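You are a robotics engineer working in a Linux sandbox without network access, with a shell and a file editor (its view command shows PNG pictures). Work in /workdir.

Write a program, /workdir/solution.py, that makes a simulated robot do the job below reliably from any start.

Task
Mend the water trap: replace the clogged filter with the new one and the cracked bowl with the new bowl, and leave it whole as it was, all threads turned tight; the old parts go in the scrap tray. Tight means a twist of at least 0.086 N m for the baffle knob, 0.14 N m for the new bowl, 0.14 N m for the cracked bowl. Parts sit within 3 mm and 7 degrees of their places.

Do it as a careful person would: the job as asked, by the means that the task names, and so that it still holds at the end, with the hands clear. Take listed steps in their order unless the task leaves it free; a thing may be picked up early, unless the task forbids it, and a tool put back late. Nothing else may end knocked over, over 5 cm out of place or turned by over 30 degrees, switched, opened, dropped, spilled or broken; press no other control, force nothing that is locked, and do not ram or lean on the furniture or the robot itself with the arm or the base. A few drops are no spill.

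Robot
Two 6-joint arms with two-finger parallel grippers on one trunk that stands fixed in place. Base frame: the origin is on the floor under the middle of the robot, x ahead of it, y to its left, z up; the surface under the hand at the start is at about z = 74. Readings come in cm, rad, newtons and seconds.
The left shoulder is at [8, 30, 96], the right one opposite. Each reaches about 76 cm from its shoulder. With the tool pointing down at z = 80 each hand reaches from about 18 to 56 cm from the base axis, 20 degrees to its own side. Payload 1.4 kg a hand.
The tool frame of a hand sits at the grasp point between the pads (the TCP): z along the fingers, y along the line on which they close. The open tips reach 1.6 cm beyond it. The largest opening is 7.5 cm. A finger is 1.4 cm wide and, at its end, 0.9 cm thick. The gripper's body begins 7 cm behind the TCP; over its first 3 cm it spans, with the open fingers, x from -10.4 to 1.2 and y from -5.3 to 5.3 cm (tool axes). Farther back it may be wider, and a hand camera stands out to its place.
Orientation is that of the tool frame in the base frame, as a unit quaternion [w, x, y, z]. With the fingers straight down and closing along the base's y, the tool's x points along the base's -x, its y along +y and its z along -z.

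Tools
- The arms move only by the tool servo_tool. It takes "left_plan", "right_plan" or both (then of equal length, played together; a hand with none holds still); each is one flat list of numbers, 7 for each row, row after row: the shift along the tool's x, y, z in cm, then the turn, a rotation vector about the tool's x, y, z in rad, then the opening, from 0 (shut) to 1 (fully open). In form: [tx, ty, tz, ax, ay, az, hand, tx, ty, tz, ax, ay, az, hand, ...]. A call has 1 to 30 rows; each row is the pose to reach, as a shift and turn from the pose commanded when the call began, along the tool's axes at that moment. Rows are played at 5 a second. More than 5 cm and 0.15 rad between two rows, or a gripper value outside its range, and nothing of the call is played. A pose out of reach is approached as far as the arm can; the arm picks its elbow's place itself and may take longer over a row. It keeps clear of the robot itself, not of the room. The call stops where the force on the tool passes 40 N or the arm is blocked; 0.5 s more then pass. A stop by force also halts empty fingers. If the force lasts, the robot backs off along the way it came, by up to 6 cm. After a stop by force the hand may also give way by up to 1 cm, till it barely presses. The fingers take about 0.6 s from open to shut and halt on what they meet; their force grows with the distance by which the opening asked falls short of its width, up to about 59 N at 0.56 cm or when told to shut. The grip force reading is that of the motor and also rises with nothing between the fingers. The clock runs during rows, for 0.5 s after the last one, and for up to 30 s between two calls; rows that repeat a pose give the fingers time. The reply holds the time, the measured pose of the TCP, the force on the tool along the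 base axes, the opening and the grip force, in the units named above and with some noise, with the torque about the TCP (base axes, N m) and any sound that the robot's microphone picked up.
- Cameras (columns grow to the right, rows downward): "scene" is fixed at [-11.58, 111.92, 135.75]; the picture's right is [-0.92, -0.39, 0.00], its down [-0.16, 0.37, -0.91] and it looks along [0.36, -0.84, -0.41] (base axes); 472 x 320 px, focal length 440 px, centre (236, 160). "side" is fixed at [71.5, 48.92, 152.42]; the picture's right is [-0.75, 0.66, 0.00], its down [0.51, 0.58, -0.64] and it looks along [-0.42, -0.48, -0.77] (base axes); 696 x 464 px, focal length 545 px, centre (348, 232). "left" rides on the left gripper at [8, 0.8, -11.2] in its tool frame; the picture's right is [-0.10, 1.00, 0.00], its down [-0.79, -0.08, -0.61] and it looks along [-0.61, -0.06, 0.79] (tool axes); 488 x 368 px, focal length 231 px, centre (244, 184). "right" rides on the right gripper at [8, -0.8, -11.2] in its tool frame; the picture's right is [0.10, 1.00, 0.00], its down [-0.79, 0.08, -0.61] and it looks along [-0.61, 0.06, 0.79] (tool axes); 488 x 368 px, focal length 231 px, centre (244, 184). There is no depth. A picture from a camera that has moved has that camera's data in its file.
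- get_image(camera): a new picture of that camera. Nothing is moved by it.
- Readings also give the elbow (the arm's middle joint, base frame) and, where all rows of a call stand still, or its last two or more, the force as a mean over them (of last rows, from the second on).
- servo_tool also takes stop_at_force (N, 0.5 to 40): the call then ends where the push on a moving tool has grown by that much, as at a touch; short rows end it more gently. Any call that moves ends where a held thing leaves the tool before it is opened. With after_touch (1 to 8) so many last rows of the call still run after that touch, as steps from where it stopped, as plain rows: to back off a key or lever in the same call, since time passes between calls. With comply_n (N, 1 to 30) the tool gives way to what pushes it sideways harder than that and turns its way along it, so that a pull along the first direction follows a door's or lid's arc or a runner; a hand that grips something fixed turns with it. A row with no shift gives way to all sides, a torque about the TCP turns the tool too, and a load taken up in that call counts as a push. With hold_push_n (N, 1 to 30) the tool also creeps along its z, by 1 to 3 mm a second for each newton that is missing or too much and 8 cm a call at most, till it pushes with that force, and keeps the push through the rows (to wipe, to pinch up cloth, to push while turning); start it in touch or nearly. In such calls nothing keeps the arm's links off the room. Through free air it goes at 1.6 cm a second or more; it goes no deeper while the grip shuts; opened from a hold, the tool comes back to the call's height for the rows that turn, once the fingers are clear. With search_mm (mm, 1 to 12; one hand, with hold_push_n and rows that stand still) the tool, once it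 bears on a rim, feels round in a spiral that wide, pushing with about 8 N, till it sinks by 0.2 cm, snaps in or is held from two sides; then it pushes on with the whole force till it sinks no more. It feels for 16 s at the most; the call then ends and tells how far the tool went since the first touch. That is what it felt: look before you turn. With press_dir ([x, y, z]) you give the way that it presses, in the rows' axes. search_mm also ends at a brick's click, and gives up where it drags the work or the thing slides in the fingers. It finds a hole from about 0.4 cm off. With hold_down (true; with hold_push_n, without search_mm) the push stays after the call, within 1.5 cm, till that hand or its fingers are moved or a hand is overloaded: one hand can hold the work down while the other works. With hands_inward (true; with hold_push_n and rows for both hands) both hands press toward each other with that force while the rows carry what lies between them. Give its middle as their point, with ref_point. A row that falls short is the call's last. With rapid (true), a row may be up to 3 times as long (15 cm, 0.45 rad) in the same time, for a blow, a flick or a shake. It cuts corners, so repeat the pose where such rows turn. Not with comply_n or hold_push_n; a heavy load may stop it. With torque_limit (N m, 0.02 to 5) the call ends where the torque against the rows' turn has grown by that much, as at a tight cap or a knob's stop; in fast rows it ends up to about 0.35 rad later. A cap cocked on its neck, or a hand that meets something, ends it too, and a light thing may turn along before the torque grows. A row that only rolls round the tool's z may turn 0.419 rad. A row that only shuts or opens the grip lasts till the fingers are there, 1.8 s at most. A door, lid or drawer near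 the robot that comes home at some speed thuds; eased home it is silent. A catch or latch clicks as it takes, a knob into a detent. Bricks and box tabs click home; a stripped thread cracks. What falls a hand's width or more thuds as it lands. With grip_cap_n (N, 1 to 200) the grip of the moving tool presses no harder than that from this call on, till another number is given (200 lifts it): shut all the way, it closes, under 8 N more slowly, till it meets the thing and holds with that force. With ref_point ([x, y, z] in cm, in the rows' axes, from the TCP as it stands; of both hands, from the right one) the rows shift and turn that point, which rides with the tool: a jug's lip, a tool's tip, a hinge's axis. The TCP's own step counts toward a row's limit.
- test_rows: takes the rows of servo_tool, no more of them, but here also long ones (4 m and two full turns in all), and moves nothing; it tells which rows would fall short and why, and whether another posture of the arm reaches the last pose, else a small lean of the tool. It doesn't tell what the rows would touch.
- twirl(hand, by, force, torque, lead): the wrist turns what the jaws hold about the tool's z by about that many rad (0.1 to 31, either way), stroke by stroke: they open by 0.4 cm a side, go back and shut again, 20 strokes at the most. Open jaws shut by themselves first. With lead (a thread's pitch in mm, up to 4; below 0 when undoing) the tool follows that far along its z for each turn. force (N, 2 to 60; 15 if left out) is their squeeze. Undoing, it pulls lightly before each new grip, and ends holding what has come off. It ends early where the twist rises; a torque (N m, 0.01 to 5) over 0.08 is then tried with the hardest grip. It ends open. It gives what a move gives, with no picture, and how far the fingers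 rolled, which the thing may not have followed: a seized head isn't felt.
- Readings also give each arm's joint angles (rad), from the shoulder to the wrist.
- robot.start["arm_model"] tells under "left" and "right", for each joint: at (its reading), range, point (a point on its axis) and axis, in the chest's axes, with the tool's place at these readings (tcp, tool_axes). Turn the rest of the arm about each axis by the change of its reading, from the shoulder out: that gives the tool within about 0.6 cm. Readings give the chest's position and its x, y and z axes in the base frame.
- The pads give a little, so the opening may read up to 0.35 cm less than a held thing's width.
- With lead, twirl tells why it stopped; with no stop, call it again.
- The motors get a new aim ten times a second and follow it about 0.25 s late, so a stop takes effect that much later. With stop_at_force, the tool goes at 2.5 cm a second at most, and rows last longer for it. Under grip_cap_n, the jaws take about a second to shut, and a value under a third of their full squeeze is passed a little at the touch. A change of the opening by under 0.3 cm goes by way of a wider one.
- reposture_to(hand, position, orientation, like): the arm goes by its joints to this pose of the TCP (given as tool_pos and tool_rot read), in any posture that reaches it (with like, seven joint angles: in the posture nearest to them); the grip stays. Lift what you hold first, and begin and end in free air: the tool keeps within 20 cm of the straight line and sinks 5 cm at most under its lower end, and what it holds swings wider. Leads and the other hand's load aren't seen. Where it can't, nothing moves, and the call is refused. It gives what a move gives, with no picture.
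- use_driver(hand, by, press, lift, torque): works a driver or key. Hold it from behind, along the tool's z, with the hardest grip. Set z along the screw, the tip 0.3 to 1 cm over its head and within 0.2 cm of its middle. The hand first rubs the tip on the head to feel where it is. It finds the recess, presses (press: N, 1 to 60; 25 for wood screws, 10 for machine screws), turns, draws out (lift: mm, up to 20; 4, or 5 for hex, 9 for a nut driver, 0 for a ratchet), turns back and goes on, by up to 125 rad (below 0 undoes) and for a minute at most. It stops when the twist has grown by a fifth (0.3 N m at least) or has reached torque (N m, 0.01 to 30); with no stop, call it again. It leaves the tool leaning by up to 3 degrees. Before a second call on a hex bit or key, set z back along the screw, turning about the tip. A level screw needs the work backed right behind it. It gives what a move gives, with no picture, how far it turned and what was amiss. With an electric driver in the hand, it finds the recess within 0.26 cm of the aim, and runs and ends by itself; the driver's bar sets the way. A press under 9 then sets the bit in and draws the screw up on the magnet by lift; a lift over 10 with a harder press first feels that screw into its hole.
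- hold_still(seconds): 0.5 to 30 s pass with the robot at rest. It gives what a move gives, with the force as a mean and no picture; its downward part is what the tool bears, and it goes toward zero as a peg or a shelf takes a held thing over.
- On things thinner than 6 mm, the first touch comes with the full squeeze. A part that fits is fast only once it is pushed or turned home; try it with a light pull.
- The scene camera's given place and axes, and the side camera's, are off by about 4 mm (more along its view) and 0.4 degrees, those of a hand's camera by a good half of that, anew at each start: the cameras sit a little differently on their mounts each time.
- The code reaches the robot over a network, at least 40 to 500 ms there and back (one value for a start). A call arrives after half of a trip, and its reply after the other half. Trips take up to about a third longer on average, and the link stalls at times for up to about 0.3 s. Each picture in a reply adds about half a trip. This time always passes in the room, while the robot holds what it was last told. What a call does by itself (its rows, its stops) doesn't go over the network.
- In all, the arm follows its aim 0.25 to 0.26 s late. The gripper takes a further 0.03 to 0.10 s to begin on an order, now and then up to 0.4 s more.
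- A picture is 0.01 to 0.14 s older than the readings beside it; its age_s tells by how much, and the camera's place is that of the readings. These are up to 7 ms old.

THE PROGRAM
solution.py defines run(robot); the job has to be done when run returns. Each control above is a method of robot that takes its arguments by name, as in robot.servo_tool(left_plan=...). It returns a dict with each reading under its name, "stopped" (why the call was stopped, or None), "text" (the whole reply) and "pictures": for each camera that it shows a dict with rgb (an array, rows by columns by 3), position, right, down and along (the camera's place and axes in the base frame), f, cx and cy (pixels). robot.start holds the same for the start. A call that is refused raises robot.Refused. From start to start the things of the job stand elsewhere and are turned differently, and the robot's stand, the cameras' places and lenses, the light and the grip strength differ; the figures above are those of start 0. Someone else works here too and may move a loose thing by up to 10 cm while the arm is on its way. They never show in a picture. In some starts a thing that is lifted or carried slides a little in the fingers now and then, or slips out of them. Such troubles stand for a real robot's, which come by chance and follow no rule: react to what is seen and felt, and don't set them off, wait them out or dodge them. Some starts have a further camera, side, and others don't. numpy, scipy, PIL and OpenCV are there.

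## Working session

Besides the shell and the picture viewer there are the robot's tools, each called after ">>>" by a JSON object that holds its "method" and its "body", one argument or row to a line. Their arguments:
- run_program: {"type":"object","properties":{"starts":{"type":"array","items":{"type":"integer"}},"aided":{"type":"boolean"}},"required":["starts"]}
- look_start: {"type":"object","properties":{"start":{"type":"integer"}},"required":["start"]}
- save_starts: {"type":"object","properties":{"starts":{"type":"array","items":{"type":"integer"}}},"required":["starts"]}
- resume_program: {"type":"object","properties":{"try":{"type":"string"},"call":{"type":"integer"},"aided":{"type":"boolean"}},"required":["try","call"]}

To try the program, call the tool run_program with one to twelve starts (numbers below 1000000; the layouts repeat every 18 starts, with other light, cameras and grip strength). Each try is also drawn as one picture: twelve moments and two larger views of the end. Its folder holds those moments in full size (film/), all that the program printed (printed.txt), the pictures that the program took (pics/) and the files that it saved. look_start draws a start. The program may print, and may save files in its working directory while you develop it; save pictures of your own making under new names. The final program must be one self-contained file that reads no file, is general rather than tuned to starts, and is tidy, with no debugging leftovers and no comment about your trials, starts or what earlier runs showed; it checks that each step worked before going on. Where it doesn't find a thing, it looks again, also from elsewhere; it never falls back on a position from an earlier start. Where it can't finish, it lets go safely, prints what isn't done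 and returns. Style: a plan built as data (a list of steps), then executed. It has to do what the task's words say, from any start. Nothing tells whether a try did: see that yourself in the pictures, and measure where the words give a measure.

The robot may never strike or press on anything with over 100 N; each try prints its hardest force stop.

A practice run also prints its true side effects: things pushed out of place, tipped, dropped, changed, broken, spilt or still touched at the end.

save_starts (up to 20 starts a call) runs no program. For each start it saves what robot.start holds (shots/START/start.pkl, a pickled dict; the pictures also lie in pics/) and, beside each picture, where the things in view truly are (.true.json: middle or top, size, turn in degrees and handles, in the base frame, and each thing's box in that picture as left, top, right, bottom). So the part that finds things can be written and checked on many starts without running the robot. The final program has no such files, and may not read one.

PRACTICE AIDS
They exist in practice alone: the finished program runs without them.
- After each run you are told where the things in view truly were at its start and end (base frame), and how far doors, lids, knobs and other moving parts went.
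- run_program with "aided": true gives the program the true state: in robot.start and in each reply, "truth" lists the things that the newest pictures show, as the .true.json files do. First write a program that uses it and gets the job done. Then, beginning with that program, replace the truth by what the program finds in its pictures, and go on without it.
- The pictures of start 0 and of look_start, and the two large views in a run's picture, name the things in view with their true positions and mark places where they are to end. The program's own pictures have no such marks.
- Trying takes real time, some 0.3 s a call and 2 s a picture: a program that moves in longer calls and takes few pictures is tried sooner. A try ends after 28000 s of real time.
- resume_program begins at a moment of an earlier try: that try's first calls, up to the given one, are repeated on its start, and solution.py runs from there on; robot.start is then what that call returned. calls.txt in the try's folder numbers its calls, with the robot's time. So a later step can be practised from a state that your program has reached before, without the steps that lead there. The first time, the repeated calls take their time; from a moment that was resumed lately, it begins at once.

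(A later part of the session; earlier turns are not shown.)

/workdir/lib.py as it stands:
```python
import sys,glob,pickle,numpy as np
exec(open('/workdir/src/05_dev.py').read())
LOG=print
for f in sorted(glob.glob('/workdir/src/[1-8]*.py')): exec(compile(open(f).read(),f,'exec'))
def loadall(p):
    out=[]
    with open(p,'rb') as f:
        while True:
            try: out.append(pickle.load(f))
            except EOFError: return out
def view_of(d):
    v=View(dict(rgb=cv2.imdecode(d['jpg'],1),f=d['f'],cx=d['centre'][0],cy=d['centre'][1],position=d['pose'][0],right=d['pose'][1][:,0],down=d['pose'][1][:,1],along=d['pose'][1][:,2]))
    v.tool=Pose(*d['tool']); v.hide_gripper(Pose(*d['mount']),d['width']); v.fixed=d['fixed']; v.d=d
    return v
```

```bash
cd /workdir && cat src/55_watch.py
```

```text
# ---------------------------------------------------------------- moving and looking

PARKING = np.array([22.0, 42.0, 98.0])
MID_AIR = np.array([36.0, 18.0, 97.0])
SURVEY = (((40.0, 2.0, 90.0), 0.0), ((40.0, 8.0, 90.0), -0.9), ((31.0, 7.0, 93.0), 0.2),
          ((43.0, 14.0, 91.0), 0.5), ((42.0, 28.0, 92.0), -0.6), ((29.0, 27.0, 95.0), 0.1))
SURVEY_SHIFTS = (((0.0, 0.0, 0.0), 0.0), ((-3.0, 9.0, 0.0), 0.6), ((7.0, 7.0, -1.0), -0.5))
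HEAD_TOP = np.array([[r * np.cos(a), r * np.sin(a), 2.9] for r in np.arange(2.0, 2.8, 0.15) for a in np.arange(0, 6.28, 0.07)])


@dataclass
class Hold:
    """A part in a hand: its pose there, how the hand's camera first saw it, and whether it has slid since."""
    arm: Arm
    part: Part
    inside: Pose
    seen: Match
    slid: bool = False

    @property
    def pose(self):
        return self.arm.pose @ self.inside


class Mover:
    """Both arms at the bench, one at work and the other waiting at the side."""

    def __init__(self, robot):
        self.arms = [Arm(robot, name, (43.0, 0.0, 75.0)) for name in ("right", "left")]
        self.bench = Bench()
        self.held = None
        self.grips_tried = []
        for arm in self.arms:
            arm.mount = fit_mount(View(robot.start["pictures"][arm.name]), arm.side)[0]

    def travel(self, arm, goal, opening=None):
        """Takes one hand to a pose in free air, clear of all things."""
        for other in self.arms:
            if other is not arm and not other.parked:
                self.park(other)
        arm.parked = False
        self.swing_over(arm, goal, opening)

    def park(self, arm):
        self.swing_over(arm, hand_pose(PARKING * [1, arm.side, 1] - arm.calibration.board, 0.0))
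        arm.parked = True

    def swing_over(self, arm, goal, opening=None):
        """Moves a hand in one arch or, where that is not clear, by way of the free air over the bench."""
        if arm.room(goal) < 0:
            raise Trouble(f"the {arm.name} arm does not reach {np.round(goal.p, 1)}")
        if not any(self.arch_to(arm, goal, opening, 0.3) for _ in range(2)):
            self.arch_to(arm, hand_pose(MID_AIR * [1, arm.side, 1] - arm.calibration.board, -0.4 * arm.side), opening, 1.5)
            if not self.arch_to(arm, goal, opening, 1.2):
                raise Trouble(f"the {arm.name} hand finds no clear way to {np.round(goal.p, 1)}")

    def arch_to(self, arm, goal, opening, daring):
        """Takes the lowest arch that is clear, giving up so much of the usual distance at most. False where none is."""
        points, end = hand_points(max(arm.width, opening or 0.0)), arm.joints_for(goal)
        if self.held and self.held.arm is arm:
            points, opening = np.vstack([points, self.held.inside.place(ring_points(self.held.part.shape.rings))]), None
        ways = []
        for lift in (0.0, 0.07, 0.15, 0.25, 0.4):
            path = arm.arch(end, lift)
            swept = batch([arm.calibration.predict(q, arm.way)[0] for q in path]).place(points)
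            gap, room = np.minimum(self.bench.gap(swept), self.bench.floor_gap(swept)).min(-1), arm.chain.room(path)
            short = min(gap.min() - min(gap[0] - 0.15, gap[-1] - 0.15, 2.3), 25 * (room.min() - min(room[0], 0.02, room[-1])) + 0.1)
            ways.append((min(short, 0.0), path))
            if short >= 0:
                break
        short, path = max(ways, key=lambda way: way[0])
        LOG('travel', arm.name, goal.p, 'yaw %.1f' % yaw_of(goal), 'lift', len(ways), 'short %.2f' % short)  # DEV
        if short < -daring:
            return False
        there = arm.follow(path, opening=opening)
        if arm.stopped:
            raise Trouble(f"the {arm.name} arm was stopped on its way: {arm.stopped}")
        return there

    def glide_to(self, arm, goal, speed=7.0):
        if not arm.go(goal, speed=speed):
            raise Trouble(f"the {arm.name} hand was stopped near {np.round(goal.p, 1)}: {arm.stopped}")

    @staticmethod
    def raised(arm, tool, least, most):
        """The pose that lies as far over a tool pose, within these bounds, as the arm reaches with ease."""
        poses = batch([tool.moved(EZ * rise) for rise in np.linspace(least, max(least, most), 7)])
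        return poses[max(int(np.cumprod(arm.room(poses) > 0.03).sum()) - 1, 0)]


class Watcher(Mover):
    """Keeps what is known of the bench up to date with the hands' cameras."""

    def sight(self, arm, view):
        load = (self.held.part, view.tool @ self.held.inside) if self.held and self.held.arm is arm else None
        return Sight(view, np.median(arm.mat_colours, 0), self.bench, load)

    def look(self, arm):
        return self.sight(arm, arm.look())

    def survey(self, arm, shift, swivel):
        """Looks over one side of the table, and ties the arm's world frame to the board."""
        views = []
        for k, (place, yaw) in enumerate(SURVEY):
            goal = hand_pose(np.add(place, shift) * [1, arm.side, 1] - arm.calibration.board, (yaw + swivel) * arm.side)
            if arm.room(goal) > 0.01:
                self.travel(arm, goal, FULL_OPENING)
                views.append(arm.look())
            fixed = [view for view in views if view.fixed]
            if fixed and k in (2, len(SURVEY) - 1):
                offset = board_offset(fixed, 1 if arm.anchored else 7)
                arm.calibration.board += offset
                arm.anchored = True
                for view in views:
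                    view.pose, view.tool = view.pose.moved(-offset), view.tool.moved(-offset)
        for other in self.arms:
            if not other.mat_colours:
                other.calibration.board = arm.calibration.board.copy()
        return [self.sight(arm, view) for view in views] if arm.anchored else []

    def find(self, parts):
        """Looks over the whole table, from ever other places, till these parts are found."""
        for shift, swivel in SURVEY_SHIFTS:
            sights = [sight for arm in sorted(self.arms, key=lambda arm: arm.parked) for sight in self.survey(arm, shift, swivel)]
            if all(arm.anchored for arm in self.arms):
                parts = [part for part in parts if not self.spot(part, sights)]
            if not parts:
                return
        raise Trouble("not found: " + ", ".join(part.name for part in parts))

    def spot(self, part, sights, least=0.05, postures=(False, True)):
        """Takes the pose of a part from the place that these sights speak for. False where there is none."""
        if self.bench.head.pose is None and part.name == "cracked bowl":
            postures = (False,)
        votes, pose = best_place(sights, part, postures)
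        LOG('spot', part.name, '%.2f' % votes, pose and (pose.p, pose.axis), pose and ERR(self, part, pose))  # DEV
        if votes < least:
            return False
        part.pose, part.may_have_tumbled = self.bench.resting(part, pose), True
        if self.bench.head.pose is None and part.name == "cracked bowl":
            self.bench.head.pose = along(at_height(pose.p, 0.0))
        return True

    def view_from_two_sides(self, point, height):
        """Two sights of a place from a hand that hovers over it, turned far apart."""
        best = (-np.inf,)
        for arm in [self.held.arm] if self.held else self.arms:
            offsets = np.vstack([np.zeros(3), *(unit(at_height(arm.shoulder - point, 0.0)) * d for d in (-8, -4, 4, 8, 14))])
            offsets, yaws = map(np.array, zip(*itertools.product(offsets, arm.bearing(point) + np.linspace(-2, 2, 17))))
            tools = batch([hand_pose(at_height(point, height) + offset, yaw) for offset, yaw in zip(offsets, yaws)])
            merit = ease_of(arm, self.bench, tools, FULL_OPENING, 0.0, margin=1.0) - 0.25 * np.linalg.norm(offsets, axis=1)
            pairs = merit + merit[:, None] + 1.5 * np.minimum(np.abs(yaws - yaws[:, None]), 2.0) - 1.5 * arm.parked
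            pairs -= 0.05 * np.abs(wrap(yaws - arm.yaw))[:, None]
            if pairs.max() > best[0]:
                best = (pairs.max(), arm, tools[np.array(np.unravel_index(pairs.argmax(), pairs.shape))])
        if len(best) == 1:
            return []
        sights, arm = [], best[1]
        for k in range(2):
            self.travel(arm, best[2][k], FULL_OPENING)
            sights.append(self.look(arm))
        return sights

    def search(self, part):
        """Finds a part that is not where it was: near its last place, else anywhere."""
        bench = self.bench
        if part.pose is not None:
            part.lose(part.middle)
        LOG('search', part.name, part.last_place)  # DEV
        place, part.last_place = part.last_place, None
        if place is not None:
            sights = self.view_from_two_sides(place, 14.5)
            near_trap = part.kind and norm((place - bench.trap)[:2]) < 3.0
            if sights and (near_trap and self.gauge(part, sights) or self.spot(part, sights, 0.12)):
                return
        self.find([part])

    def locate(self, part):
        if part.pose is None and not (self.held and self.held.part is part):
            self.search(part)

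    def confirm(self, part, sight, reach):
        """Refines the pose of a part that is about where it was. False where it is not seen there."""
        found = sight.recheck(part, part.pose, reach)
        LOG('   confirm', part.name, 'q %.2f shown %.2f' % (found.quality, found.shown), found.pose and (found.pose.p - part.pose.p, ERR(self, part, found.pose)))  # DEV
        if found.quality < (0.55 if part.lying else 0.85) * part.enough or found.shown < 0.25:
            return False
        if part.kind is KNOB and part.may_have_tumbled:
            found.pose, part.may_have_tumbled = sight.right_way_round(part, found.pose), False
        ray = unit(sight.view.pose.p - part.middle)
        if ray[2] < 0.37:  # so flat a view tells nothing of the distance
            found.pose = found.pose.moved(ray * (ray @ (part.middle - found.pose.place(EZ * part.shape.height / 2))))
        rest = self.bench.resting(part, found.pose)
        part.pose = Pose(at_height(rest.p, part.pose.p[2]), rest.R) if self.bench.on_trap(part) else rest
        return True

    def notice(self, sight, but=None):
        """Whether a loose thing shows somewhere else than it was."""
        moved = False
        for part in self.bench.loose_things():
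            if part is not but and part.pose is not None and support([sight], part, part.pose)[0] <= 0:
                before = part.pose
                if self.spot(part, [sight], 0.12, (False,)) and norm(part.pose.p - before.p) > 0.8:
                    LOG('NOTICED', part.name, before.p, part.pose.p)  # DEV
                    moved = True
        return moved

    def gauge(self, part, sights):
        """Measures where on the trap's stud a part sits. False where it is not seen there."""
        kind, bench = part.kind, self.bench
        low, high = (kind.seat - 0.15, kind.entries[-1] + 0.3) if kind else (0.0, 0.0)
        shifts = lattice((EX, 0.39, 0.13), (EY, 0.39, 0.13), (EZ, (high - low) / 2, 0.15))
        found = match(sights, part, [along(at_height(bench.trap, (low + high) / 2))], shifts, MOUNTED if kind else STANDING)
        LOG('   gauge', part.name, 'q %.2f shown %.2f' % (found.quality, found.shown), found.pose and (found.pose.p - bench.trap, found.pose.axis[:2], ERR(self, part, found.pose)))  # DEV
        if found.quality < 0.75 * part.enough or found.shown < 0.5:
            return False
        axis = found.pose.place(EZ * (part.shape.height / 2 if kind else STUD_TOP - 1.0))
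        part.pose = along(at_height(axis, found.pose.p[2]))
        bench.head.pose = along(at_height(axis, 0.0))
        return True

    def inspect(self, part):
        """Looks at what is uppermost on the trap from two sides. False where that is not this part."""
        top = part.kind.loose + part.shape.height if part.kind else STUD_TOP
        sights = self.view_from_two_sides(self.bench.trap, max(top, STUD_TOP) + 3.4)
        for sight in sights:
            self.notice(sight, part)
        return bool(sights) and self.gauge(part, sights)

    def note_hold(self, arm, part, pose, sight):
        """Notes that a hand has a part with this pose, and how that looks from its camera."""
        inward, seen = sight.view.tool.inverse(), sight.across(part, pose)
        self.held = Hold(arm, part, pinched(inward @ pose), Match(inward @ (seen.pose or pose), seen.quality))
        part.lose(pose.p)

    def check_grip(self):
        """Notes where the held part has slipped out of the fingers."""
        held = self.held
        if held and held.arm.width < 0.45 * held.part.kind.width:
            self.held = None
            held.part.lose(held.arm.pose.p)
            raise Trouble(f"the {held.part.name} slipped out of the fingers")

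    def sits_still(self, sight):
        """Whether the held part sits in the fingers as it did; where not, its new pose is taken."""
        self.check_grip()
        held, tool = self.held, sight.view.tool
        part, before = held.part, tool @ held.seen.pose
        same = sight.across(part, before)
        LOG('   in hand', part.name, 'q %.2f of %.2f' % (same.quality, held.seen.quality), same.pose and 'shift %.2f' % norm(same.pose.p - before.p), 'err', ERR(self, part, tool @ held.inside), 'w %.2f' % held.arm.width)  # DEV
        if same.quality > 0.45 * held.seen.quality and norm(same.pose.p - before.p) < 0.09:
            return True
        sunk = match([sight], part, [before], lattice((EZ, 1.4, 0.1)) - EZ * 0.8, SUNK)
        tips = [tool @ Pose(PINCH - R @ PINCH, R) @ held.inside for R in (turn(EY * a) for a in np.arange(-4, 5) * 0.13)]
        shifts = lattice((tool.R[:, 0], 1.0, 0.17), (tool.R[:, 2], 1.5, 0.17)) - EZ * 0.5
        tipped = match([sight], part, tips, shifts, PINCHED, tool.R)
        found = tipped if tipped.quality > sunk.quality + 0.12 else sunk
        LOG('SLID?', part.name, 'sunk %.2f tipped %.2f' % (sunk.quality, tipped.quality), found.pose and (before.gap_to(found.pose), ERR(self, part, found.pose)))  # DEV
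        if found.quality < max(0.5 * part.enough, same.quality - 0.1):
            return True
        self.note_hold(held.arm, part, found.pose, sight)
        self.held.slid = True
        return False

    def head_follows(self, before, after):
        """Whether the trap's head has risen from one sight to the next."""
        points, (part, pose) = self.bench.trap + HEAD_TOP, after.load
        clear = ring_distance(sight_lines(points, after.view.pose.p), pose, part.shape.rings).min(1) > 0.3
        for sight, rise in ((before, 0.0), (after, 0.0), (after, 0.6)):
            clear &= sight.view.shows(sight.view.pixels(points + EZ * rise))
        if clear.sum() < 30:
            return False
        patch = before.view.sample(before.sharp, before.view.pixels(points[clear]))
        shifts = lattice((EZ, 0.7, 0.05), (after.view.pose.R[:, 0], 0.15, 0.05)) + EZ * 0.5
        misfit = np.abs(after.view.sample(after.sharp, after.view.pixels(points[clear] + shifts[:, None])) - patch).mean((1, 2))
        LOG('   head', clear.sum(), shifts[misfit.argmin()], 'risen %.3f still %.3f' % (misfit[shifts[:, 2] > 0.22].min(), misfit[shifts[:, 2] < 0.22].min()), 'rise', after.view.tool.p - before.view.tool.p, ERR(self, self.bench.head, self.bench.head.pose))  # DEV
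        return shifts[misfit.argmin(), 2] > 0.22
```

```bash
cd /workdir && cat src/60_job.py
```

```text
# ---------------------------------------------------------------- picking up and setting down

CARRY_GRIP, TWIST_GRIP, HARDEST_GRIP = 15.0, 20.0, 55.0


class Handler(Watcher):
    """Moves loose parts from place to place."""

    def nearest_arm(self):
        return min(self.arms, key=lambda arm: norm((arm.shoulder - self.bench.trap)[:2]))

    def free_sites(self, part):
        """Places on the board with room around them, with a cost for being far from the trap or the arm."""
        bench, arm = self.bench, self.nearest_arm()
        points = np.array(list(itertools.product(np.arange(-10.0, 10.1), np.arange(-15.0, 15.1), [0.0])))
        gap = np.min([bench.gap(points + EZ * h, part) for h in (1.0, 2.2)], 0) - part.shape.radius
        reach = np.linalg.norm((points - arm.shoulder)[:, :2], axis=1)
        cost = (0.04 * np.linalg.norm(points - bench.trap, axis=1) + 0.1 * np.maximum(np.abs(reach - 34) - 4, 0)
                + 0.1 * np.maximum(20 + arm.shoulder[0] - points[:, 0], 0) + 0.4 * np.maximum(5.0 - gap, 0))
        sites = []
        for k in np.argsort(cost):
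            if gap[k] > 2.0 and not bench.in_tray(points[k]) and all(norm(points[k] - s.p) > 5 for s, _ in sites):
                sites.append((along(points[k]), cost[k]))
        return sites[:6]

    def lying_sites(self, part):
        """Free places at which a part can be laid down, if it may be so that a hand can then stand it up."""
        sites = []
        for (site, cost), angle in itertools.product(self.free_sites(part)[:3], SPINS[::3]):
            pose = along(site.p + EZ * part.shape.radius - heading(angle) * part.shape.height / 2, heading(angle))
            sites.append((pose, cost - max(self.ease_of_righting(part, pose), -6.0)))
        return sorted(sites, key=lambda site: site[1])

    def ease_of_righting(self, part, pose):
        return grasps(self.nearest_arm(), self.bench, part, pose, 2.2)[1][LEANS == part.kind.righting].max()

    def tray_sites(self, part):
        """Places in the tray: for a bowl near one end, so that the other stays free."""
        bench, radius = self.bench, part.shape.radius
        half = TRAY_HALF[:2] - radius - 1.4
        spots = np.array([[x, y, TRAY_FLOOR] for x in np.linspace(-1, 1, 5) * half[0] for y in np.linspace(-0.5, 0.5, 3) * half[1]])
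        points = bench.tray.pose.place(spots)
        gap = bench.gap(points + EZ * 1.5, part) - radius
        cost = -0.5 * np.minimum(gap, 2.5) + 0.5 * (part.kind is BOWL) * (half[0] - np.abs(spots[:, 0]))
        return [(along(points[k]), cost[k]) for k in np.argsort(cost)[:8] if gap[k] > 0.6]

    def trap_sites(self, part):
        return [(along(at_height(self.bench.trap, part.kind.loose)), 0.0)]

    def choose(self, part, sites, lean, leeway, spare):
        """The arm and the grip that serve best to move a part to one of the sites, or None."""
        best, choice = -np.inf, None
        for arm in sorted(self.arms, key=lambda arm: arm.parked):
            tools, merits = grasps(arm, self.bench, part, part.pose, spare)
            off = np.abs(wrap(LEANS - lean))[:, None]
            merits = np.where(off > leeway, -np.inf, merits - off - 0.7 * arm.parked)
            costs = 0.1 * np.abs(wrap(yaw_of(tools) - arm.bearing(part.pose.p)))
            for tried in self.grips_tried:
                costs += 0.5 * (np.linalg.norm(tools.gap_to(tried) * [1, 1, 1, 4, 4, 4], axis=1) < 1.3)
            merits = merits - costs.reshape(merits.shape)
            for row, (site, cost) in itertools.product(np.argsort(-merits.max(1)), sites):
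                if merits[row].max() + 2.9 - cost > best:
                    tool = tools[row * len(SPINS) + merits[row].argmax()]
                    total = merits[row].max() + placings(arm, self.bench, part, site, pinched(tool.inverse() @ part.pose))[1] - cost
                    if total > best:
                        best, choice = total, (arm, tool, part.kind.width + spare)
        LOG('choose', part.name, '%.2f' % best, choice and (choice[0].name, choice[1].p, choice[1].axis, spare))  # DEV
        return choice

    def plan_move(self, part, sites, lean=0.0, leeway=np.pi):
        """Where to take a part next, to the sites or else by way of the board, and how to grip it. None where no grip fits."""
        if part.kind is FILTER and part.lying:
            either_way = (part.pose, reversed_at(part.pose, part.shape.height / 2))
            part.pose = max(either_way, key=lambda pose: self.ease_of_righting(part, pose))
        ways = [(sites, lean, leeway), (self.free_sites, 0.0, np.pi)]
        ways += [(self.lying_sites, np.pi / 2, np.pi)] * (not part.upright)
        for spare, (goal, *liked) in itertools.product((2.2, 1.3), ways):
            choice = self.choose(part, goal(part), *liked, spare)
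            if choice:
                self.grips_tried.append(choice[1])
                return goal, choice
        return None

    def fetch(self, part, sites, lean=0.0, leeway=np.pi):
        """Picks a part up for one of the sites, with about this lean."""
        for attempt in range(8):
            if self.held:
                if self.held.part is part and not attempt:
                    return
                self.set_down(self.free_sites)
            self.locate(part)
            move = self.plan_move(part, sites, lean, leeway if attempt < 4 else np.pi)
            if move and self.pick(part, *move[1]):
                if move[0] == sites:
                    return
                self.set_down(move[0])
            elif not move and not self.draw_out(part) and not self.make_room(part):
                part.lose(part.middle)
                raise Trouble(f"neither hand can take the {part.name} where it is")
        raise Trouble(f"the {part.name} could not be picked up")

    def make_room(self, part):
        """Moves the nearest loose part further from this one. False where none is near that can be taken."""
        others = [other for other in self.bench.loose_things() if other.kind and other is not part]
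        for other in sorted(others, key=lambda other: norm(other.middle - part.middle)):
            move = norm(other.middle - part.middle) < 8.0 and self.plan_move(other, self.free_sites)
            if move:
                if self.pick(other, *move[1]):
                    self.set_down(move[0])
                return True
        return False

    def draw_out(self, part):
        """Pinches a lying part by its ends and draws it away from what is beside it. False where there is no room to."""
        bench, opening = self.bench, part.shape.height + 1.1
        if not part.lying or opening > FULL_OPENING:
            return False
        yaws = np.arctan2(part.pose.axis[1], part.pose.axis[0]) + np.add.outer([np.pi / 2, -np.pi / 2], [0.0, 0.25, -0.25]).ravel()
        hands = batch([hand_pose(part.middle, yaw, lean) for yaw in yaws for lean in (0.0, 0.3, -0.3, 0.55, -0.55)])
        tools = hands.moved(-hands.R @ PINCH)
        tools = tools.moved(EZ * np.clip(0.22 - bench.floor_gap(tools.place(hand_points(opening))).min(-1), 0.0, 0.6)[:, None])
        merits = np.array([ease_of(arm, bench, tools, opening, part.kind.rise, part, 0.1) for arm in self.arms])
        which, k = np.unravel_index(merits.argmax(), merits.shape)
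        arm, tool, shifts = self.arms[which], tools[k], np.array([3.5 * heading(angle) for angle in SPINS])
        points = np.vstack([tool.place(hand_points(part.shape.height)), part.pose.place(ring_points(part.shape.rings))])
        gaps = np.array([bench.gap(points + share * shifts[:, None] + EZ * 0.3, part).min(-1) for share in (0.0, 0.3, 0.6, 1.0)])
        ends = batch([tool.moved(shift) for shift in shifts])
        gain = np.where(gaps.min(0) > np.minimum(gaps[0], 0.3) - 0.05, gaps[-1] - gaps[0], 0.0)
        gain *= np.isfinite(ease_of(arm, bench, ends, part.kind.width + 1.6, part.kind.rise, part))
        LOG('draw out', part.name, merits.max(), gain.max(), shifts[gain.argmax()])  # DEV
        if not np.isfinite(merits.max()) or gain.max() < 0.5:
            return False
        if self.come_down(part, arm, tool, opening):
            arm.jaws(0.0, grip_cap_n=CARRY_GRIP)
            start, shift = arm.pose, shifts[gain.argmax()]
            arm.go(start.moved(EZ * 0.4), start.moved(EZ * 0.4 + shift), start.moved(shift), speed=4.0)
            self.leave_at(arm, part, part.pose.moved(shift))
        return True

    def come_down(self, part, arm, tool, opening):
        """Brings the open fingers round a part, looking on the way. False where things are not as planned."""
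        rise, planned = part.kind.rise, part.pose
        self.travel(arm, self.raised(arm, tool, rise, 10.5 - tool.p[2]), opening)
        for height in (0.72 * rise, 0.0):
            sight = self.look(arm)
            if not self.confirm(part, sight, 0.9):
                self.glide_to(arm, self.raised(arm, arm.pose, 0.0, 10.5 - arm.pose.p[2]))
                if self.bench.on_trap(part) or not self.spot(part, [sight], 0.12):
                    part.lose(part.middle)
                return False
            if norm(part.pose.p - planned.p) > 0.8 or angle_between(part.pose.axis, planned.axis) > 0.25:
                return False
            if height and self.notice(sight, part):
                return False
            S = swing(planned.axis, part.pose.axis)
            self.glide_to(arm, Pose(part.pose.p + S @ (tool.p - planned.p) + EZ * height, S @ tool.R))
        arm.relax(rest=0)
        sight = self.look(arm)
        if self.confirm(part, sight, 0.9) or sight.shown(part, part.pose) < 0.3:
            inside = tool.local(planned.place(EZ * part.kind.pinch))
            for _ in range(3):
                miss = part.pose.place(EZ * part.kind.pinch) - arm.pose.place(inside)
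                LOG('   at the part, miss', miss)  # DEV
                if norm(miss[:2]) < 0.3 or norm(miss) > 1.0 or arm.pose.axis[2] > -0.8:
                    break
                arm.trim(miss, inside)
            if norm(miss) < 0.55:
                return True
        self.glide_to(arm, arm.pose.moved(EZ * rise))
        return False

    def pick(self, part, arm, tool, opening):
        """Takes a part up. False where it turned out to lie elsewhere."""
        kind = part.kind
        if not self.come_down(part, arm, tool, opening):
            return False
        arm.jaws(0.0, grip_cap_n=CARRY_GRIP)
        before = self.look(arm)
        LOG('   gripped', part.name, arm.width)  # DEV
        if abs(arm.width - kind.width) > 0.45:
            self.let_go(arm, kind)
            raise Trouble(f"the fingers missed the {part.name}")
        squeezed = part.pose = part.pose.moved(-arm.pose.R[:, 1] * arm.pose.local(part.middle)[1])
        if self.confirm(part, before, 0.15) and norm(part.pose.p - squeezed.p) > 0.25:
            part.pose = squeezed
        threaded = kind.pitch and self.bench.on_trap(part)
        self.note_hold(arm, part, part.pose, before)
        if threaded and not self.comes_free(before):
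            self.leave_on_trap()
            raise Trouble(f"the {part.name} is still on its thread", back=1)
        self.lift(tool.p[2] + kind.rise)
        return True

    def lift(self, height):
        arm = self.held.arm
        self.glide_to(arm, Pose(at_height(arm.pose.p, height), arm.pose.R), speed=5.0)
        self.sits_still(self.look(arm))

    def comes_free(self, before):
        """Lifts the held part a little off the trap. False, and down again, where the whole trap comes along."""
        arm = self.held.arm
        down = arm.pose
        for rise in (0.75, 1.1, 1.45, 1.8):
            if arm.pose.p[2] < down.p[2] + 0.45:
                self.glide_to(arm, down.moved(EZ * rise), speed=3.0)
        if not self.head_follows(before, self.look(arm)):
            return True
        self.glide_to(arm, down, speed=3.0)
        return False

    def leave_on_trap(self):
        held = self.held
        held.part.pose = along(at_height(self.bench.trap, held.part.kind.loose))
        self.let_go(held.arm, held.part.kind)

    def let_go(self, arm, kind):
        arm.relax(rest=0)
        arm.jaws(kind.width + 1.6)
        self.held = None
        self.glide_to(arm, self.raised(arm, arm.pose, 0.8 * kind.rise, kind.rise))

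    def bring_over(self, sites):
        """Carries the held part to just over one of the sites. Gives that and the tool pose that sets it there."""
        arm, part = self.held.arm, self.held.part
        for _ in range(5):
            options = [(site, cost, *placings(arm, self.bench, part, site, self.held.inside, True)) for site, cost in sites(part)]
            site, _, tool, merit = max(options, key=lambda option: option[3] - option[1], default=(None, 0, None, -np.inf))
            if not np.isfinite(merit):
                raise Trouble(f"there is no room to put the {part.name} down")
            self.travel(arm, tool.moved(EZ * part.kind.rise))
            sight, tray = self.look(arm), self.bench.tray
            still = self.sits_still(sight)
            if self.bench.in_tray(site.p) and not self.confirm(tray, sight, 0.7):
                self.search(tray)
            elif not self.notice(sight) and still:
                return site, tool
        raise Trouble(f"the {part.name} could not be brought to its place")

    def set_down(self, sites):
        arm, part = self.held.arm, self.held.part
        site, tool = self.bring_over(sites)
        self.glide_to(arm, tool.moved(EZ * 0.03), speed=6.0)
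        self.check_grip()
        self.leave_at(arm, part, site)

    def leave_at(self, arm, part, site):
        """Lets go of a part that has been brought to a site, and sees how it has come to rest."""
        part.pose = site
        self.let_go(arm, part.kind)
        sight = self.look(arm)
        if not self.confirm(part, sight, 0.9) and not self.spot(part, [sight], 0.12):
            self.search(part)

    def recover(self):
        """Frees the hands after a step that went wrong: what is held goes down on the board."""
        self.check_grip()
        held = self.held
        if held and held.part.kind.pitch and self.bench.on_trap(held.part, held.pose):
            if held.pose.p[2] < held.part.kind.entries[-1] + 0.5 and not self.comes_free(self.look(held.arm)):
                self.leave_on_trap()
        for arm in self.arms:
            if not arm.parked:
                if not (self.held and self.held.arm is arm):
                    arm.jaws(min(max(arm.width, 2.0) + 1.6, FULL_OPENING))
                near_trap = norm((arm.pose.p - self.bench.trap)[:2]) < 3.0 if self.bench.head.pose else False
                arm.go(self.raised(arm, arm.pose, 0.0, (13.0 if near_trap else 8.0) - arm.pose.p[2]), speed=5.0)
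        if self.held:
            self.sits_still(self.look(self.held.arm))
            standing = self.held.pose.axis[2] > 0.5
            self.set_down(lambda part: self.free_sites(part) + ([] if standing else self.lying_sites(part)))
```

```bash
cd /workdir && cat src/70_trap.py src/90_run.py src/05_dev.py
```

```text
# ---------------------------------------------------------------- work on the trap

class Twist:
    """A hand that turns a threaded part stroke by stroke, following the thread up or down."""

    def __init__(self, arm, part, lean, low, high):
        self.arm, self.kind, self.foot, self.lean = arm, part.kind, part.pose.p, lean
        self.low, self.high, self.middle = low, high, (low + high) / 2

    @property
    def yaw(self):
        return self.middle + wrap(self.arm.yaw - self.middle)

    def tool(self, yaw, climb=0.0):
        return along(self.foot + EZ * climb) @ grip(self.kind, yaw, self.lean)

    def roll(self, yaw, pitch=0.0, **options):
        start = self.yaw
        yaws = np.linspace(start, yaw, int(abs(yaw - start) / 0.1) + 2)[1:]
        done = self.arm.glide([self.tool(y, pitch * (y - start) / (2 * np.pi)) for y in yaws], **options)
        height = self.foot[2] + pitch * (self.yaw - start) / (2 * np.pi)
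        self.foot = at_height(self.foot, np.clip(height, self.kind.seat, self.kind.loose))
        return done

    def wind(self, start, end, force, **options):
        """Grips the part at one yaw and turns it to another. Gives the turns made, and whether the twist rose."""
        arm = self.arm
        if not self.roll(start):
            raise Trouble(f"the {arm.name} hand was stopped beside the trap: {arm.stopped}")
        arm.jaws(0.0, grip_cap_n=force)
        if abs(arm.width - self.kind.width) > 0.6:
            raise Trouble("the fingers missed what they were to turn")
        self.roll(end, self.kind.pitch, **options)
        LOG('   stroke w %.2f' % arm.width, 'rolled %.2f' % (self.yaw - start), self.tool(end).gap_to(arm.pose)[:3], 'lag %.0f' % (1000 * (arm.aim - arm.q)[5]), arm.reply[arm.name + '_ft_torque'])  # DEV
        return abs(self.yaw - start) / (2 * np.pi), "torque" in (arm.stopped or "")

    def release(self):
        self.arm.jaws(self.kind.width + 1.8)

    def stroke(self, start, end, force, **options):
        outcome = self.wind(start, end, force, **options)
        self.release()
        return outcome

    def undo(self, turns, force):
        """Breaks the thread loose with a short, firm stroke and makes the rest of the turns with long ones."""
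        if turns > 0.15:
            turns -= self.stroke(self.middle - 0.4, self.middle + 0.4, force, speed=5.0)[0]
        count = int(np.ceil(2 * np.pi * turns / (self.high - self.low) - 0.1))
        for _ in range(count):
            half = min(np.pi * turns / count, (self.high - self.low) / 2)
            self.stroke(self.middle - half, self.middle + half, max(TWIST_GRIP, force - 15.0))
            self.arm.look()

    def do_up(self, turns):
        """Turns till the part seats, then slowly till the twist is twice what counts as tight. False if never."""
        kind = self.kind
        while turns > 0:
            made, seated = self.stroke(self.high, self.low, TWIST_GRIP, torque_limit=kind.tight)
            turns -= max(made, 0.1)
            self.arm.look()
            if (seated or turns <= 0) and any(
                    self.stroke(self.middle + 0.4, self.middle - 0.4, force, speed=1.5, torque_limit=2 * kind.tight)[1]
                    for force in (kind.force, kind.force + 15.0)):
                return True
        return False

    def rising_yaw(self, near):
        """The yaw nearest to this one at which the hand can rise off the trap."""
        yaws = np.linspace(self.low, self.high, 17)
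        room = self.arm.room(batch([self.tool(yaw, self.kind.rise) for yaw in yaws]))
        return yaws[(np.minimum(room, 0.08) - 0.02 * np.abs(yaws - near)).argmax()]

    def leave(self):
        """The pose over the part that the hand can rise to."""
        self.roll(self.rising_yaw(self.yaw))
        return self.tool(self.yaw, self.kind.rise)


FEELERS = np.array([0.085 * np.sqrt(k) * heading(2.4 * k) for k in range(10)])


class Fitter(Handler):
    """The steps of the repair. Each can be begun again after a mishap."""

    def look_round(self):
        bench = self.bench
        self.find([part for part in (bench.parts["cracked bowl"], bench.tray, bench.parts["new bowl"], bench.parts["new filter"])
                   if part.pose is None])
        for part in (bench.parts["baffle knob"], bench.parts["clogged filter"]):
            part.pose = along(at_height(bench.trap, part.kind.seat))

    def stroke_range(self, part):
        """The arm, the lean and the widest range of yaws with which a part on the trap can be turned."""
        kind, best = part.kind, (0.5, None)
        for arm, lean in itertools.product(self.arms, (0.0, -0.1, -0.2)):
            yaws = arm.bearing(self.bench.trap) + np.arange(-2.2, 2.21, 0.05)
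            tools = along(part.pose.p) @ batch([grip(kind, yaw, lean) for yaw in yaws])
            gap = self.bench.gap(tools.place(hand_points(kind.width + 1.8)), part).min(-1)
            runs, count = ndi.label((arm.room(tools) > 0.07) & (gap > 0.25))
            for run in range(1, count + 1):
                low, high = yaws[runs == run][[0, -1]]
                merit = high - low + 2 * lean - 0.3 * arm.parked - 0.02 * norm(arm.shoulder - tools.p[0]) + 1.0
                if merit > best[0] and high - low > 0.8:
                    best = (merit, (arm, lean, low, high))
        if best[1] is None:
            raise Trouble(f"neither hand has room to turn the {part.name}")
        LOG('strokes', best[1][0].name, best[1][1:])  # DEV
        return best[1]

    def straddle(self, part):
        """Brings the open fingers down round a part on the trap."""
        kind = part.kind
        arm, lean, low, high = self.stroke_range(part)
        twist, yaws = Twist(arm, part, lean, low, high), np.linspace(low, high, 9)
        tools = batch([twist.tool(yaw) for yaw in yaws])
        tool = tools[(ease_of(arm, self.bench, tools, kind.width + 1.8, kind.rise, part) - 0.2 * np.abs(yaws - yaws[4])).argmax()]
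        self.travel(arm, tool.moved(EZ * kind.rise), kind.width + 1.8)
        arm.look()
        self.glide_to(arm, tool.moved(EZ * kind.rise * 0.7))
        self.glide_to(arm, tool)
        arm.look()
        return twist

    def height_on_trap(self, part):
        """How high the foot of a part sits on the trap, or None where it is found elsewhere."""
        if not self.inspect(part):
            part.lose(self.bench.trap)
            self.search(part)
        return part.pose.p[2] if self.bench.on_trap(part) else None

    def unscrew(self, name):
        """Undoes a part's thread and lifts it off; it is not let go once it may be loose."""
        part = self.bench.parts[name]
        kind = part.kind
        for force in (kind.force + 5.0, HARDEST_GRIP):
            height = self.height_on_trap(part)
            if height is None:
                return
            twist = self.straddle(part)
            twist.undo((kind.loose - max(height, kind.seat)) / kind.pitch - 0.35, force)
            if any(self.twist_off(twist, part) for _ in range(3)):
                return
            self.glide_to(twist.arm, twist.leave())
        raise Trouble(f"the {name} does not come loose")

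    def twist_off(self, twist, part):
        """Makes one more stroke and takes the part up. False where its thread still holds."""
        arm = twist.arm
        twist.wind(twist.low, twist.rising_yaw(twist.high), TWIST_GRIP)
        before = self.look(arm)
        pose = arm.pose @ grip(part.kind, 0.0, twist.lean).inverse()
        self.note_hold(arm, part, before.across(part, pose).pose or pose, before)
        if self.comes_free(before):
            self.lift(twist.tool(0.0).p[2] + part.kind.rise)
            return True
        twist.release()
        self.held, part.pose = None, along(twist.foot)
        return False

    def scrap(self, name):
        part, bench = self.bench.parts[name], self.bench
        if bench.tray.pose is None:
            self.search(bench.tray)
        self.locate(part)
        if self.held or not bench.in_tray(part.middle, 0.8):
            self.fetch(part, self.tray_sites)
            self.set_down(self.tray_sites)
        if not bench.in_tray(part.middle, 0.8):
            raise Trouble(f"the {name} is not in the tray")

    def set_aside(self, name):
        part = self.bench.parts[name]
        self.locate(part)
        if self.held or self.bench.on_trap(part):
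            self.fetch(part, self.free_sites)
            self.set_down(self.free_sites)
        if self.bench.on_trap(part):
            raise Trouble(f"the {name} is still on the trap")

    def measure_stud(self):
        if not self.inspect(self.bench.head):
            raise Trouble("the bare stud of the trap is not seen")

    def mount(self, name):
        """Lowers a part over the stud till it rests on the trap."""
        part = self.bench.parts[name]
        kind = part.kind
        self.locate(part)
        if not self.bench.on_trap(part) or part.pose.p[2] > kind.loose + 0.25:
            self.fetch(part, self.trap_sites, kind.lean, kind.leeway)
            self.lower_over_stud()
            self.leave_on_trap()
        height = self.height_on_trap(part)
        if height is None or height > kind.loose + 0.25:
            raise Trouble(f"the {name} did not go onto the trap")

    def insist_on_grip(self):
        """A part that has slid in the fingers is no longer known finely enough for the stud."""
        if self.held.slid:
            raise Trouble(f"the {self.held.part.name} slid in the fingers and needs a new grip")

    def lower_over_stud(self):
        """Takes the held part down to where it rests."""
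        self.insist_on_grip()
        arm, kind, foot = self.held.arm, self.held.part.kind, self.held.inside.p
        R = self.bring_over(self.trap_sites)[1].R
        for height in kind.entries:
            if not any(self.slips_over(at_height(self.bench.trap + feeler, height), R) for feeler in FEELERS):
                raise Trouble(f"the {self.held.part.name} does not go over the stud")
        above = np.inf
        while 0.35 < self.held.pose.p[2] - kind.loose < above - 0.2:
            above = self.held.pose.p[2] - kind.loose
            self.glide_to(arm, Pose(at_height(self.bench.trap, kind.loose + max(above - 0.9, 0.0)) - R @ foot, R), speed=3.0)
            LOG('     down', arm.pose.place(foot) - self.bench.trap)  # DEV

    def slips_over(self, entry, R):
        """Centres the held part's foot over a point and lowers it. False where it comes down on an edge there."""
        self.insist_on_grip()
        arm, foot = self.held.arm, self.held.inside.p
        start = Pose(entry - 0.45 * arm.dip_way(foot)[0] - R @ foot, R)
        if abs(arm.pose.p[2] - start.p[2] - 1.0) > 0.5:
            self.glide_to(arm, start.moved(EZ * 1.0))
        self.glide_to(arm, start, speed=5.0)
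        arm.relax(rest=0)
        for _ in range(2):
            self.sits_still(self.look(arm))
            self.insist_on_grip()
            self.centre(foot, entry)
        for push in (0.55, 1.0):
            if self.held.pose.p[2] > entry[2] - 0.26:
                arm.dip(self.held.pose.p[2] - entry[2] + push, foot)
                LOG('     dipped', arm.pose.place(foot) - entry)  # DEV
        sight = self.look(arm)
        self.sits_still(sight)
        self.insist_on_grip()
        return self.held.pose.p[2] < entry[2] - 0.24 or bool(self.held.part.kind.pitch) and not self.comes_free(sight)

    def centre(self, foot, entry):
        arm = self.held.arm
        for _ in range(10):
            at = arm.pose.place(foot)
            miss = entry - at - arm.dip_way(foot)[0] * (at[2] - entry[2])
            LOG('     miss', miss[:2], 'above %.2f' % (at[2] - entry[2]))  # DEV
            if norm(miss) < 0.05:
                break
            arm.trim(miss, foot)

    def screw_on(self, name):
        part = self.bench.parts[name]
        kind = part.kind
        if not self.bench.on_trap(part):
            raise Trouble(f"the {name} is not on the trap", back=1)
        twist = self.straddle(part)
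        tight = twist.do_up((part.pose.p[2] - kind.seat) / kind.pitch + 2.0)
        part.pose = along(twist.foot)
        self.glide_to(twist.arm, twist.leave())
        height = self.height_on_trap(part)
        if height is None or height > kind.seat + 0.2 or not tight:
            raise Trouble(f"the {name} did not screw down tight", back=1)

    def check_scrap(self):
        """Makes sure that the tray stands where it was and holds both old parts."""
        bench = self.bench
        self.search(bench.tray)
        for name in ("cracked bowl", "clogged filter"):
            self.scrap(name)

    def withdraw(self):
        for arm in self.arms:
            if not arm.parked:
                self.park(arm)


# ---------------------------------------------------------------- the plan

@dataclass
class Step:
    """One step of the repair. Where one that is not needed by the next cannot be done, the work goes on."""
    words: str
    action: object
    things: tuple = ()
    needed: bool = True


PLAN = [
    Step("find the trap, the tray and the new parts", Fitter.look_round),
    Step("unscrew the cracked bowl", Fitter.unscrew, ("cracked bowl",)),
    Step("put the cracked bowl in the scrap tray", Fitter.scrap, ("cracked bowl",), needed=False),
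    Step("unscrew the baffle knob", Fitter.unscrew, ("baffle knob",)),
    Step("set the baffle knob aside", Fitter.set_aside, ("baffle knob",)),
    Step("put the clogged filter in the scrap tray", Fitter.scrap, ("clogged filter",), needed=False),
    Step("measure the bare stud", Fitter.measure_stud),
    Step("put the new filter on the stud", Fitter.mount, ("new filter",)),
    Step("put the baffle knob on the stud", Fitter.mount, ("baffle knob",)),
    Step("screw the baffle knob tight", Fitter.screw_on, ("baffle knob",)),
    Step("put the new bowl on the trap", Fitter.mount, ("new bowl",)),
    Step("screw the new bowl tight", Fitter.screw_on, ("new bowl",)),
    Step("check that the old parts are in the tray", Fitter.check_scrap),
]
FREE_THE_HANDS = Step("free the hands", Fitter.recover)
WITHDRAW = Step("take the hands clear", Fitter.withdraw)
TRIES_PER_STEP, TRIES_WHERE_NOT_NEEDED = 7, 4


def run(robot):
    robot = Tap(robot)  # DEV
    fitter, done, failures = Fitter(robot), 0, [0] * len(PLAN)
    fitter, done = RESTORE(robot) or (fitter, 0)  # DEV

    def attempt(step):
        """The trouble that a step ran into, or None."""
        try:
            step.action(fitter, *step.things)
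        except (Trouble, robot.Refused) as trouble:
            print(f"Trouble while trying to {step.words}: {trouble}")
            LOG('TROUBLE', step.words, trouble)  # DEV
            return trouble
        return None

    while done < len(PLAN) and failures[done] < TRIES_PER_STEP:
        step = PLAN[done]
        LOG('=====', done, step.words); STORE(robot, fitter, done)  # DEV
        trouble = attempt(step)
        if trouble is None:
            done += 1
            continue
        failures[done] += 1
        put_off = not step.needed and failures[done] >= TRIES_WHERE_NOT_NEEDED
        done += 1 if put_off else -getattr(trouble, "back", 0)
        all(attempt(FREE_THE_HANDS) for _ in range(3))
    left = PLAN[done:]
    if all(attempt(WITHDRAW) for _ in range(3)):
        left.append(WITHDRAW)
    print("Not done: " + "; ".join(step.words for step in left) if left else "The water trap is mended.")
import pickle, time, os, sys, json, types  # DEV
import numpy as np  # DEV
np.set_printoptions(precision=2, suppress=True, linewidth=170)  # DEV
RESUME = None  # DEV
DROPS = 0.0  # DEV
def LOG(*a):  # DEV
    with open('log.txt', 'a') as f: print(*a, file=f)  # DEV
def DUMP(name, thing):  # DEV
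    with open(name, 'ab') as f: pickle.dump(thing, f)  # DEV
class Tap:  # DEV
    def __init__(s, robot):  # DEV
        s.robot, s.start, s.Refused, s.n, s.truth, s.t, s.known, s.board, s.step = robot, robot.start, robot.Refused, 0, robot.start.get('truth'), 0, {}, None, ''  # DEV
        s.note(s.truth); s.job, s.carried = None, set(); s.rng = np.random.default_rng(int(1000 * np.abs(robot.start['left_joint angles']).sum()))  # DEV
    def drop(s, k):  # DEV
        h = s.job and s.job.held; key = h and h.arm.name + '_plan'  # DEV
        if not h or key not in k or not 9 * 7 <= len(k[key]) <= 26 * 7 or (h.part.name, s.step) in s.carried or s.step in (1, 3): return  # DEV
        s.carried.add((h.part.name, s.step))  # DEV
        if s.rng.uniform() > DROPS: return  # DEV
        P = np.array(k[key]).reshape(-1, 7); r = s.rng.integers(0, len(P) - 2); P = np.vstack([P, P[[-1] * 4]]); P[r:r + 3, 6] = (h.arm.width + 0.8) / 7.5  # DEV
        k[key] = P.ravel().tolist(); LOG('DROPPING', h.part.name, 'row', r, 'of', len(P) - 4)  # DEV
    def note(s, truth):  # DEV
        for t in truth or []:  # DEV
            if 'centre' in t: s.known[t['name']] = t  # DEV
        if 'repair board' in s.known: s.board = np.array(s.known['repair board']['centre'])  # DEV
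    def __getattr__(s, name):  # DEV
        if name.startswith('__'): raise AttributeError(name)  # DEV
        def f(**k):  # DEV
            if DROPS and name == 'servo_tool': s.drop(k)  # DEV
            r = getattr(s.robot, name)(**k); s.n += 1; s.t = r.get('t', s.t)  # DEV
            if r.get('truth') and name == 'get_image': s.truth = r['truth']; s.note(s.truth)  # DEV
            x = [l for l in r['text'].split('\n') if not l.startswith(('left_', 'right_', 'chest', 't:', 'taken', 'stops so far', 'stopped')) and 'joints allow' not in l]  # DEV
            if x or r.get('stopped'): LOG('   [%d %s t=%.0f]' % (s.n, name, s.t), r.get('stopped'), x)  # DEV
            if name != 'get_image': DUMP('calls.pkl', (s.n, name, k, {a: b for a, b in r.items() if a not in ('pictures', 'truth', 'text')}))  # DEV
            return r  # DEV
        return f  # DEV
def KEEP(arm, view, tag=''):  # DEV
    DUMP('views.pkl', dict(n=arm.robot.n, tag=arm.robot.step, hand=arm.name, jpg=cv2.imencode('.jpg', view.rgb.astype(np.uint8), [cv2.IMWRITE_JPEG_QUALITY, 97, cv2.IMWRITE_JPEG_SAMPLING_FACTOR, cv2.IMWRITE_JPEG_SAMPLING_FACTOR_444])[1], f=view.f, centre=view.centre, pose=(view.pose.p, view.pose.R), tool=(view.tool.p, view.tool.R), mount=(arm.mount.p, arm.mount.R), width=arm.width, fixed=view.fixed, truth=arm.robot.truth, q=arm.q, board=arm.calibration.board.copy(), true_board=arm.robot.board))  # DEV
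def MODULE():  # DEV
    m = types.ModuleType(Tap.__module__); m.__dict__.update(globals()); sys.modules[Tap.__module__] = m  # DEV
def STORE(robot, job, k):  # DEV
    MODULE(); robot.step = k; robot.job = job  # DEV
    replies = [a.reply for a in job.arms]  # DEV
    for a in job.arms: a.robot = None; a.reply = {x: y for x, y in a.reply.items() if x != 'pictures'}  # DEV
    pickle.dump((job, k, robot.n, robot.known), open('state_%d_%d.pkl' % (k, robot.n), 'wb'))  # DEV
    for a in job.arms: a.robot = robot  # DEV
    LOG('SAVED', k, 'at call', robot.n, 't=%.0f' % robot.t, 'cpu %.0f' % time.process_time())  # DEV
def RESTORE(robot):  # DEV
    if not RESUME: return None  # DEV
    MODULE(); job, k, robot.n, robot.known = pickle.load(open(RESUME, 'rb')); robot.note(robot.truth)  # DEV
    for a in job.arms: a.robot = robot; a.read(robot.start)  # DEV
    for n, p in Bench().parts.items(): q = job.bench.parts[n]; q.kind, q.shape, q.marks, q.enough = p.kind, p.shape, p.marks, p.enough  # DEV
    return job, k  # DEV
def ERR(job, part, pose):  # DEV
    r = job.arms[0].robot; t = r.known.get({'trap head': 'water trap head'}.get(part.name, part.name))  # DEV
    if not t or r.board is None: return ''  # DEV
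    return 'E%s t%d' % (pose.place(EZ * part.shape.height / 2) - (np.array(t['centre']) - r.board), t['tilt'])  # DEV
```

```bash
cd /workdir && cat t39.py lg.sh && ls runs | tail -30 && python3 t39.py 2>&1 | tail -30
```

```text
from lib import *
start=pickle.load(open(sorted(glob.glob('shots/*/start.pkl'))[0],'rb'))
def aims(run,hand):
    """per servo call: q before, aims per row, q after"""
    ch=Chain(start,hand); C=loadall(f'runs/{run}/calls.pkl'); cmd=None; q=None
    for n,name,k,r in C:
        qa=np.array(r[hand+'_joint angles'])[JOINTS]
        if cmd is None and name=='servo_tool' and hand+'_plan' in k:
            cmd=ch.forward(Q0[hand])[0]; aim=Q0[hand].copy(); q=aim.copy()
        if name=='servo_tool' and hand+'_plan' in k:
            rows=np.array(k[hand+'_plan']).reshape(-1,7); A=[]; a=aim
            for row in rows:
                a=ch.inverse(cmd@Pose(row[:3],turn(row[3:6])),a); A.append(a)
            yield n,q,aim,np.array(A),qa,r
            aim=A[-1]; cmd=cmd@Pose(rows[-1,:3],turn(rows[-1,3:6]))
            if r['stopped'] or not np.isfinite(aim).all(): return
        if cmd is not None: q=qa
if __name__=='__main__':
    run='035_start17'
    C=loadall(f'runs/{run}/calls.pkl')
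    s17=pickle.load(open('shots/17/start.pkl','rb')); start=s17
    Q0={h:np.array(start[h+'_joint angles'])[JOINTS] for h in ('left','right')}
    np.set_printoptions(precision=3)
    for n,q,aim,A,qa,r in aims(run,'right'):
        if 235<=n<=241:
            print(n,'q',q,'aim',aim); print(A[-9:]); print('   after',qa,'aim-q',1000*(A[-1]-qa))
#!/bin/bash
# usage: lg.sh run  -> condensed log
grep -v '^fix\|^anchor\|^SAVED\|^travel\|stroke w\|^     miss\|^     down' runs/$1/log.txt | sed 's/array(//g; s/np.float64//g; s/,  */ /g; s/  */ /g; s/\[ /[/g; s/[()]//g' | cut -c1-${2:-170}
026_start9
027_start13
027_start16
027_start4
027_start6
028_start13
028_start6
029_start0
029_start16
029_start4
029_start6
030_start16
031_start1
031_start10
031_start14
031_start16
031_start2
031_start5
032_start11
032_start12
032_start3
032_start7
032_start8
032_start9
033_start13
033_start15
034_start13
034_start15
035_start14
035_start17
[[ 0.748  1.187  0.488  1.307  1.864 -1.882]
 [ 0.75   1.178  0.54   1.264  1.865 -1.877]
 [ 0.754  1.174  0.594  1.212  1.866 -1.87 ]
 [ 0.755  1.207  0.615  1.189  1.867 -1.866]
 [ 0.757  1.24   0.636  1.167  1.868 -1.863]
 [ 0.759  1.248  0.662  1.135  1.869 -1.857]
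 [ 0.761  1.252  0.675  1.117  1.869 -1.855]
 [ 0.761  1.253  0.679  1.113  1.87  -1.854]
 [ 0.761  1.253  0.679  1.113  1.87  -1.854]]
   after [ 0.756  1.269  0.651  1.101  1.859 -1.866] aim-q [  5.187 -15.657  27.623  11.545  10.62   12.227]
239 q [ 0.756  1.269  0.651  1.101  1.859 -1.866] aim [ 0.761  1.253  0.679  1.113  1.87  -1.854]
[[ 0.759  1.224  0.622  1.129  1.869 -1.855]
 [ 0.757  1.217  0.6    1.158  1.869 -1.858]
 [ 0.754  1.21   0.563  1.202  1.869 -1.863]
 [ 0.752  1.209  0.514  1.252  1.869 -1.867]
 [ 0.75   1.282  0.463  1.297  1.868 -1.871]
 [ 0.748  1.29   0.424  1.328  1.868 -1.873]
 [ 0.748  1.293  0.411  1.338  1.868 -1.873]
 [ 0.748  1.293  0.411  1.338  1.868 -1.873]]
   after [ 0.749  1.283  0.41   1.335  1.859 -1.869] aim-q [-0.944 10.481  1.117  2.672  9.042 -4.144]
240 q [ 0.749  1.283  0.41   1.335  1.859 -1.869] aim [ 0.748  1.293  0.411  1.338  1.868 -1.873]
[[ 0.748  1.293  0.411  1.338  1.868 -1.873]
 [ 0.748  1.293  0.411  1.338  1.868 -1.873]
 [ 0.748  1.293  0.411  1.338  1.868 -1.873]]
   after [ 0.749  1.288  0.401  1.342  1.859 -1.869] aim-q [-0.944  5.481 10.117 -4.328  9.042 -4.144]
241 q [ 0.749  1.288  0.401  1.342  1.859 -1.869] aim [ 0.748  1.293  0.411  1.338  1.868 -1.873]
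[[ 0.748  1.281  0.415  1.335  1.868 -1.873]
 [ 0.748  1.281  0.415  1.335  1.868 -1.873]
 [ 0.748  1.281  0.415  1.335  1.868 -1.873]]
   after [ 0.749  1.285  0.361  1.361  1.859 -1.869] aim-q [ -0.977  -4.461  54.493 -26.191   9.281  -4.116]
```

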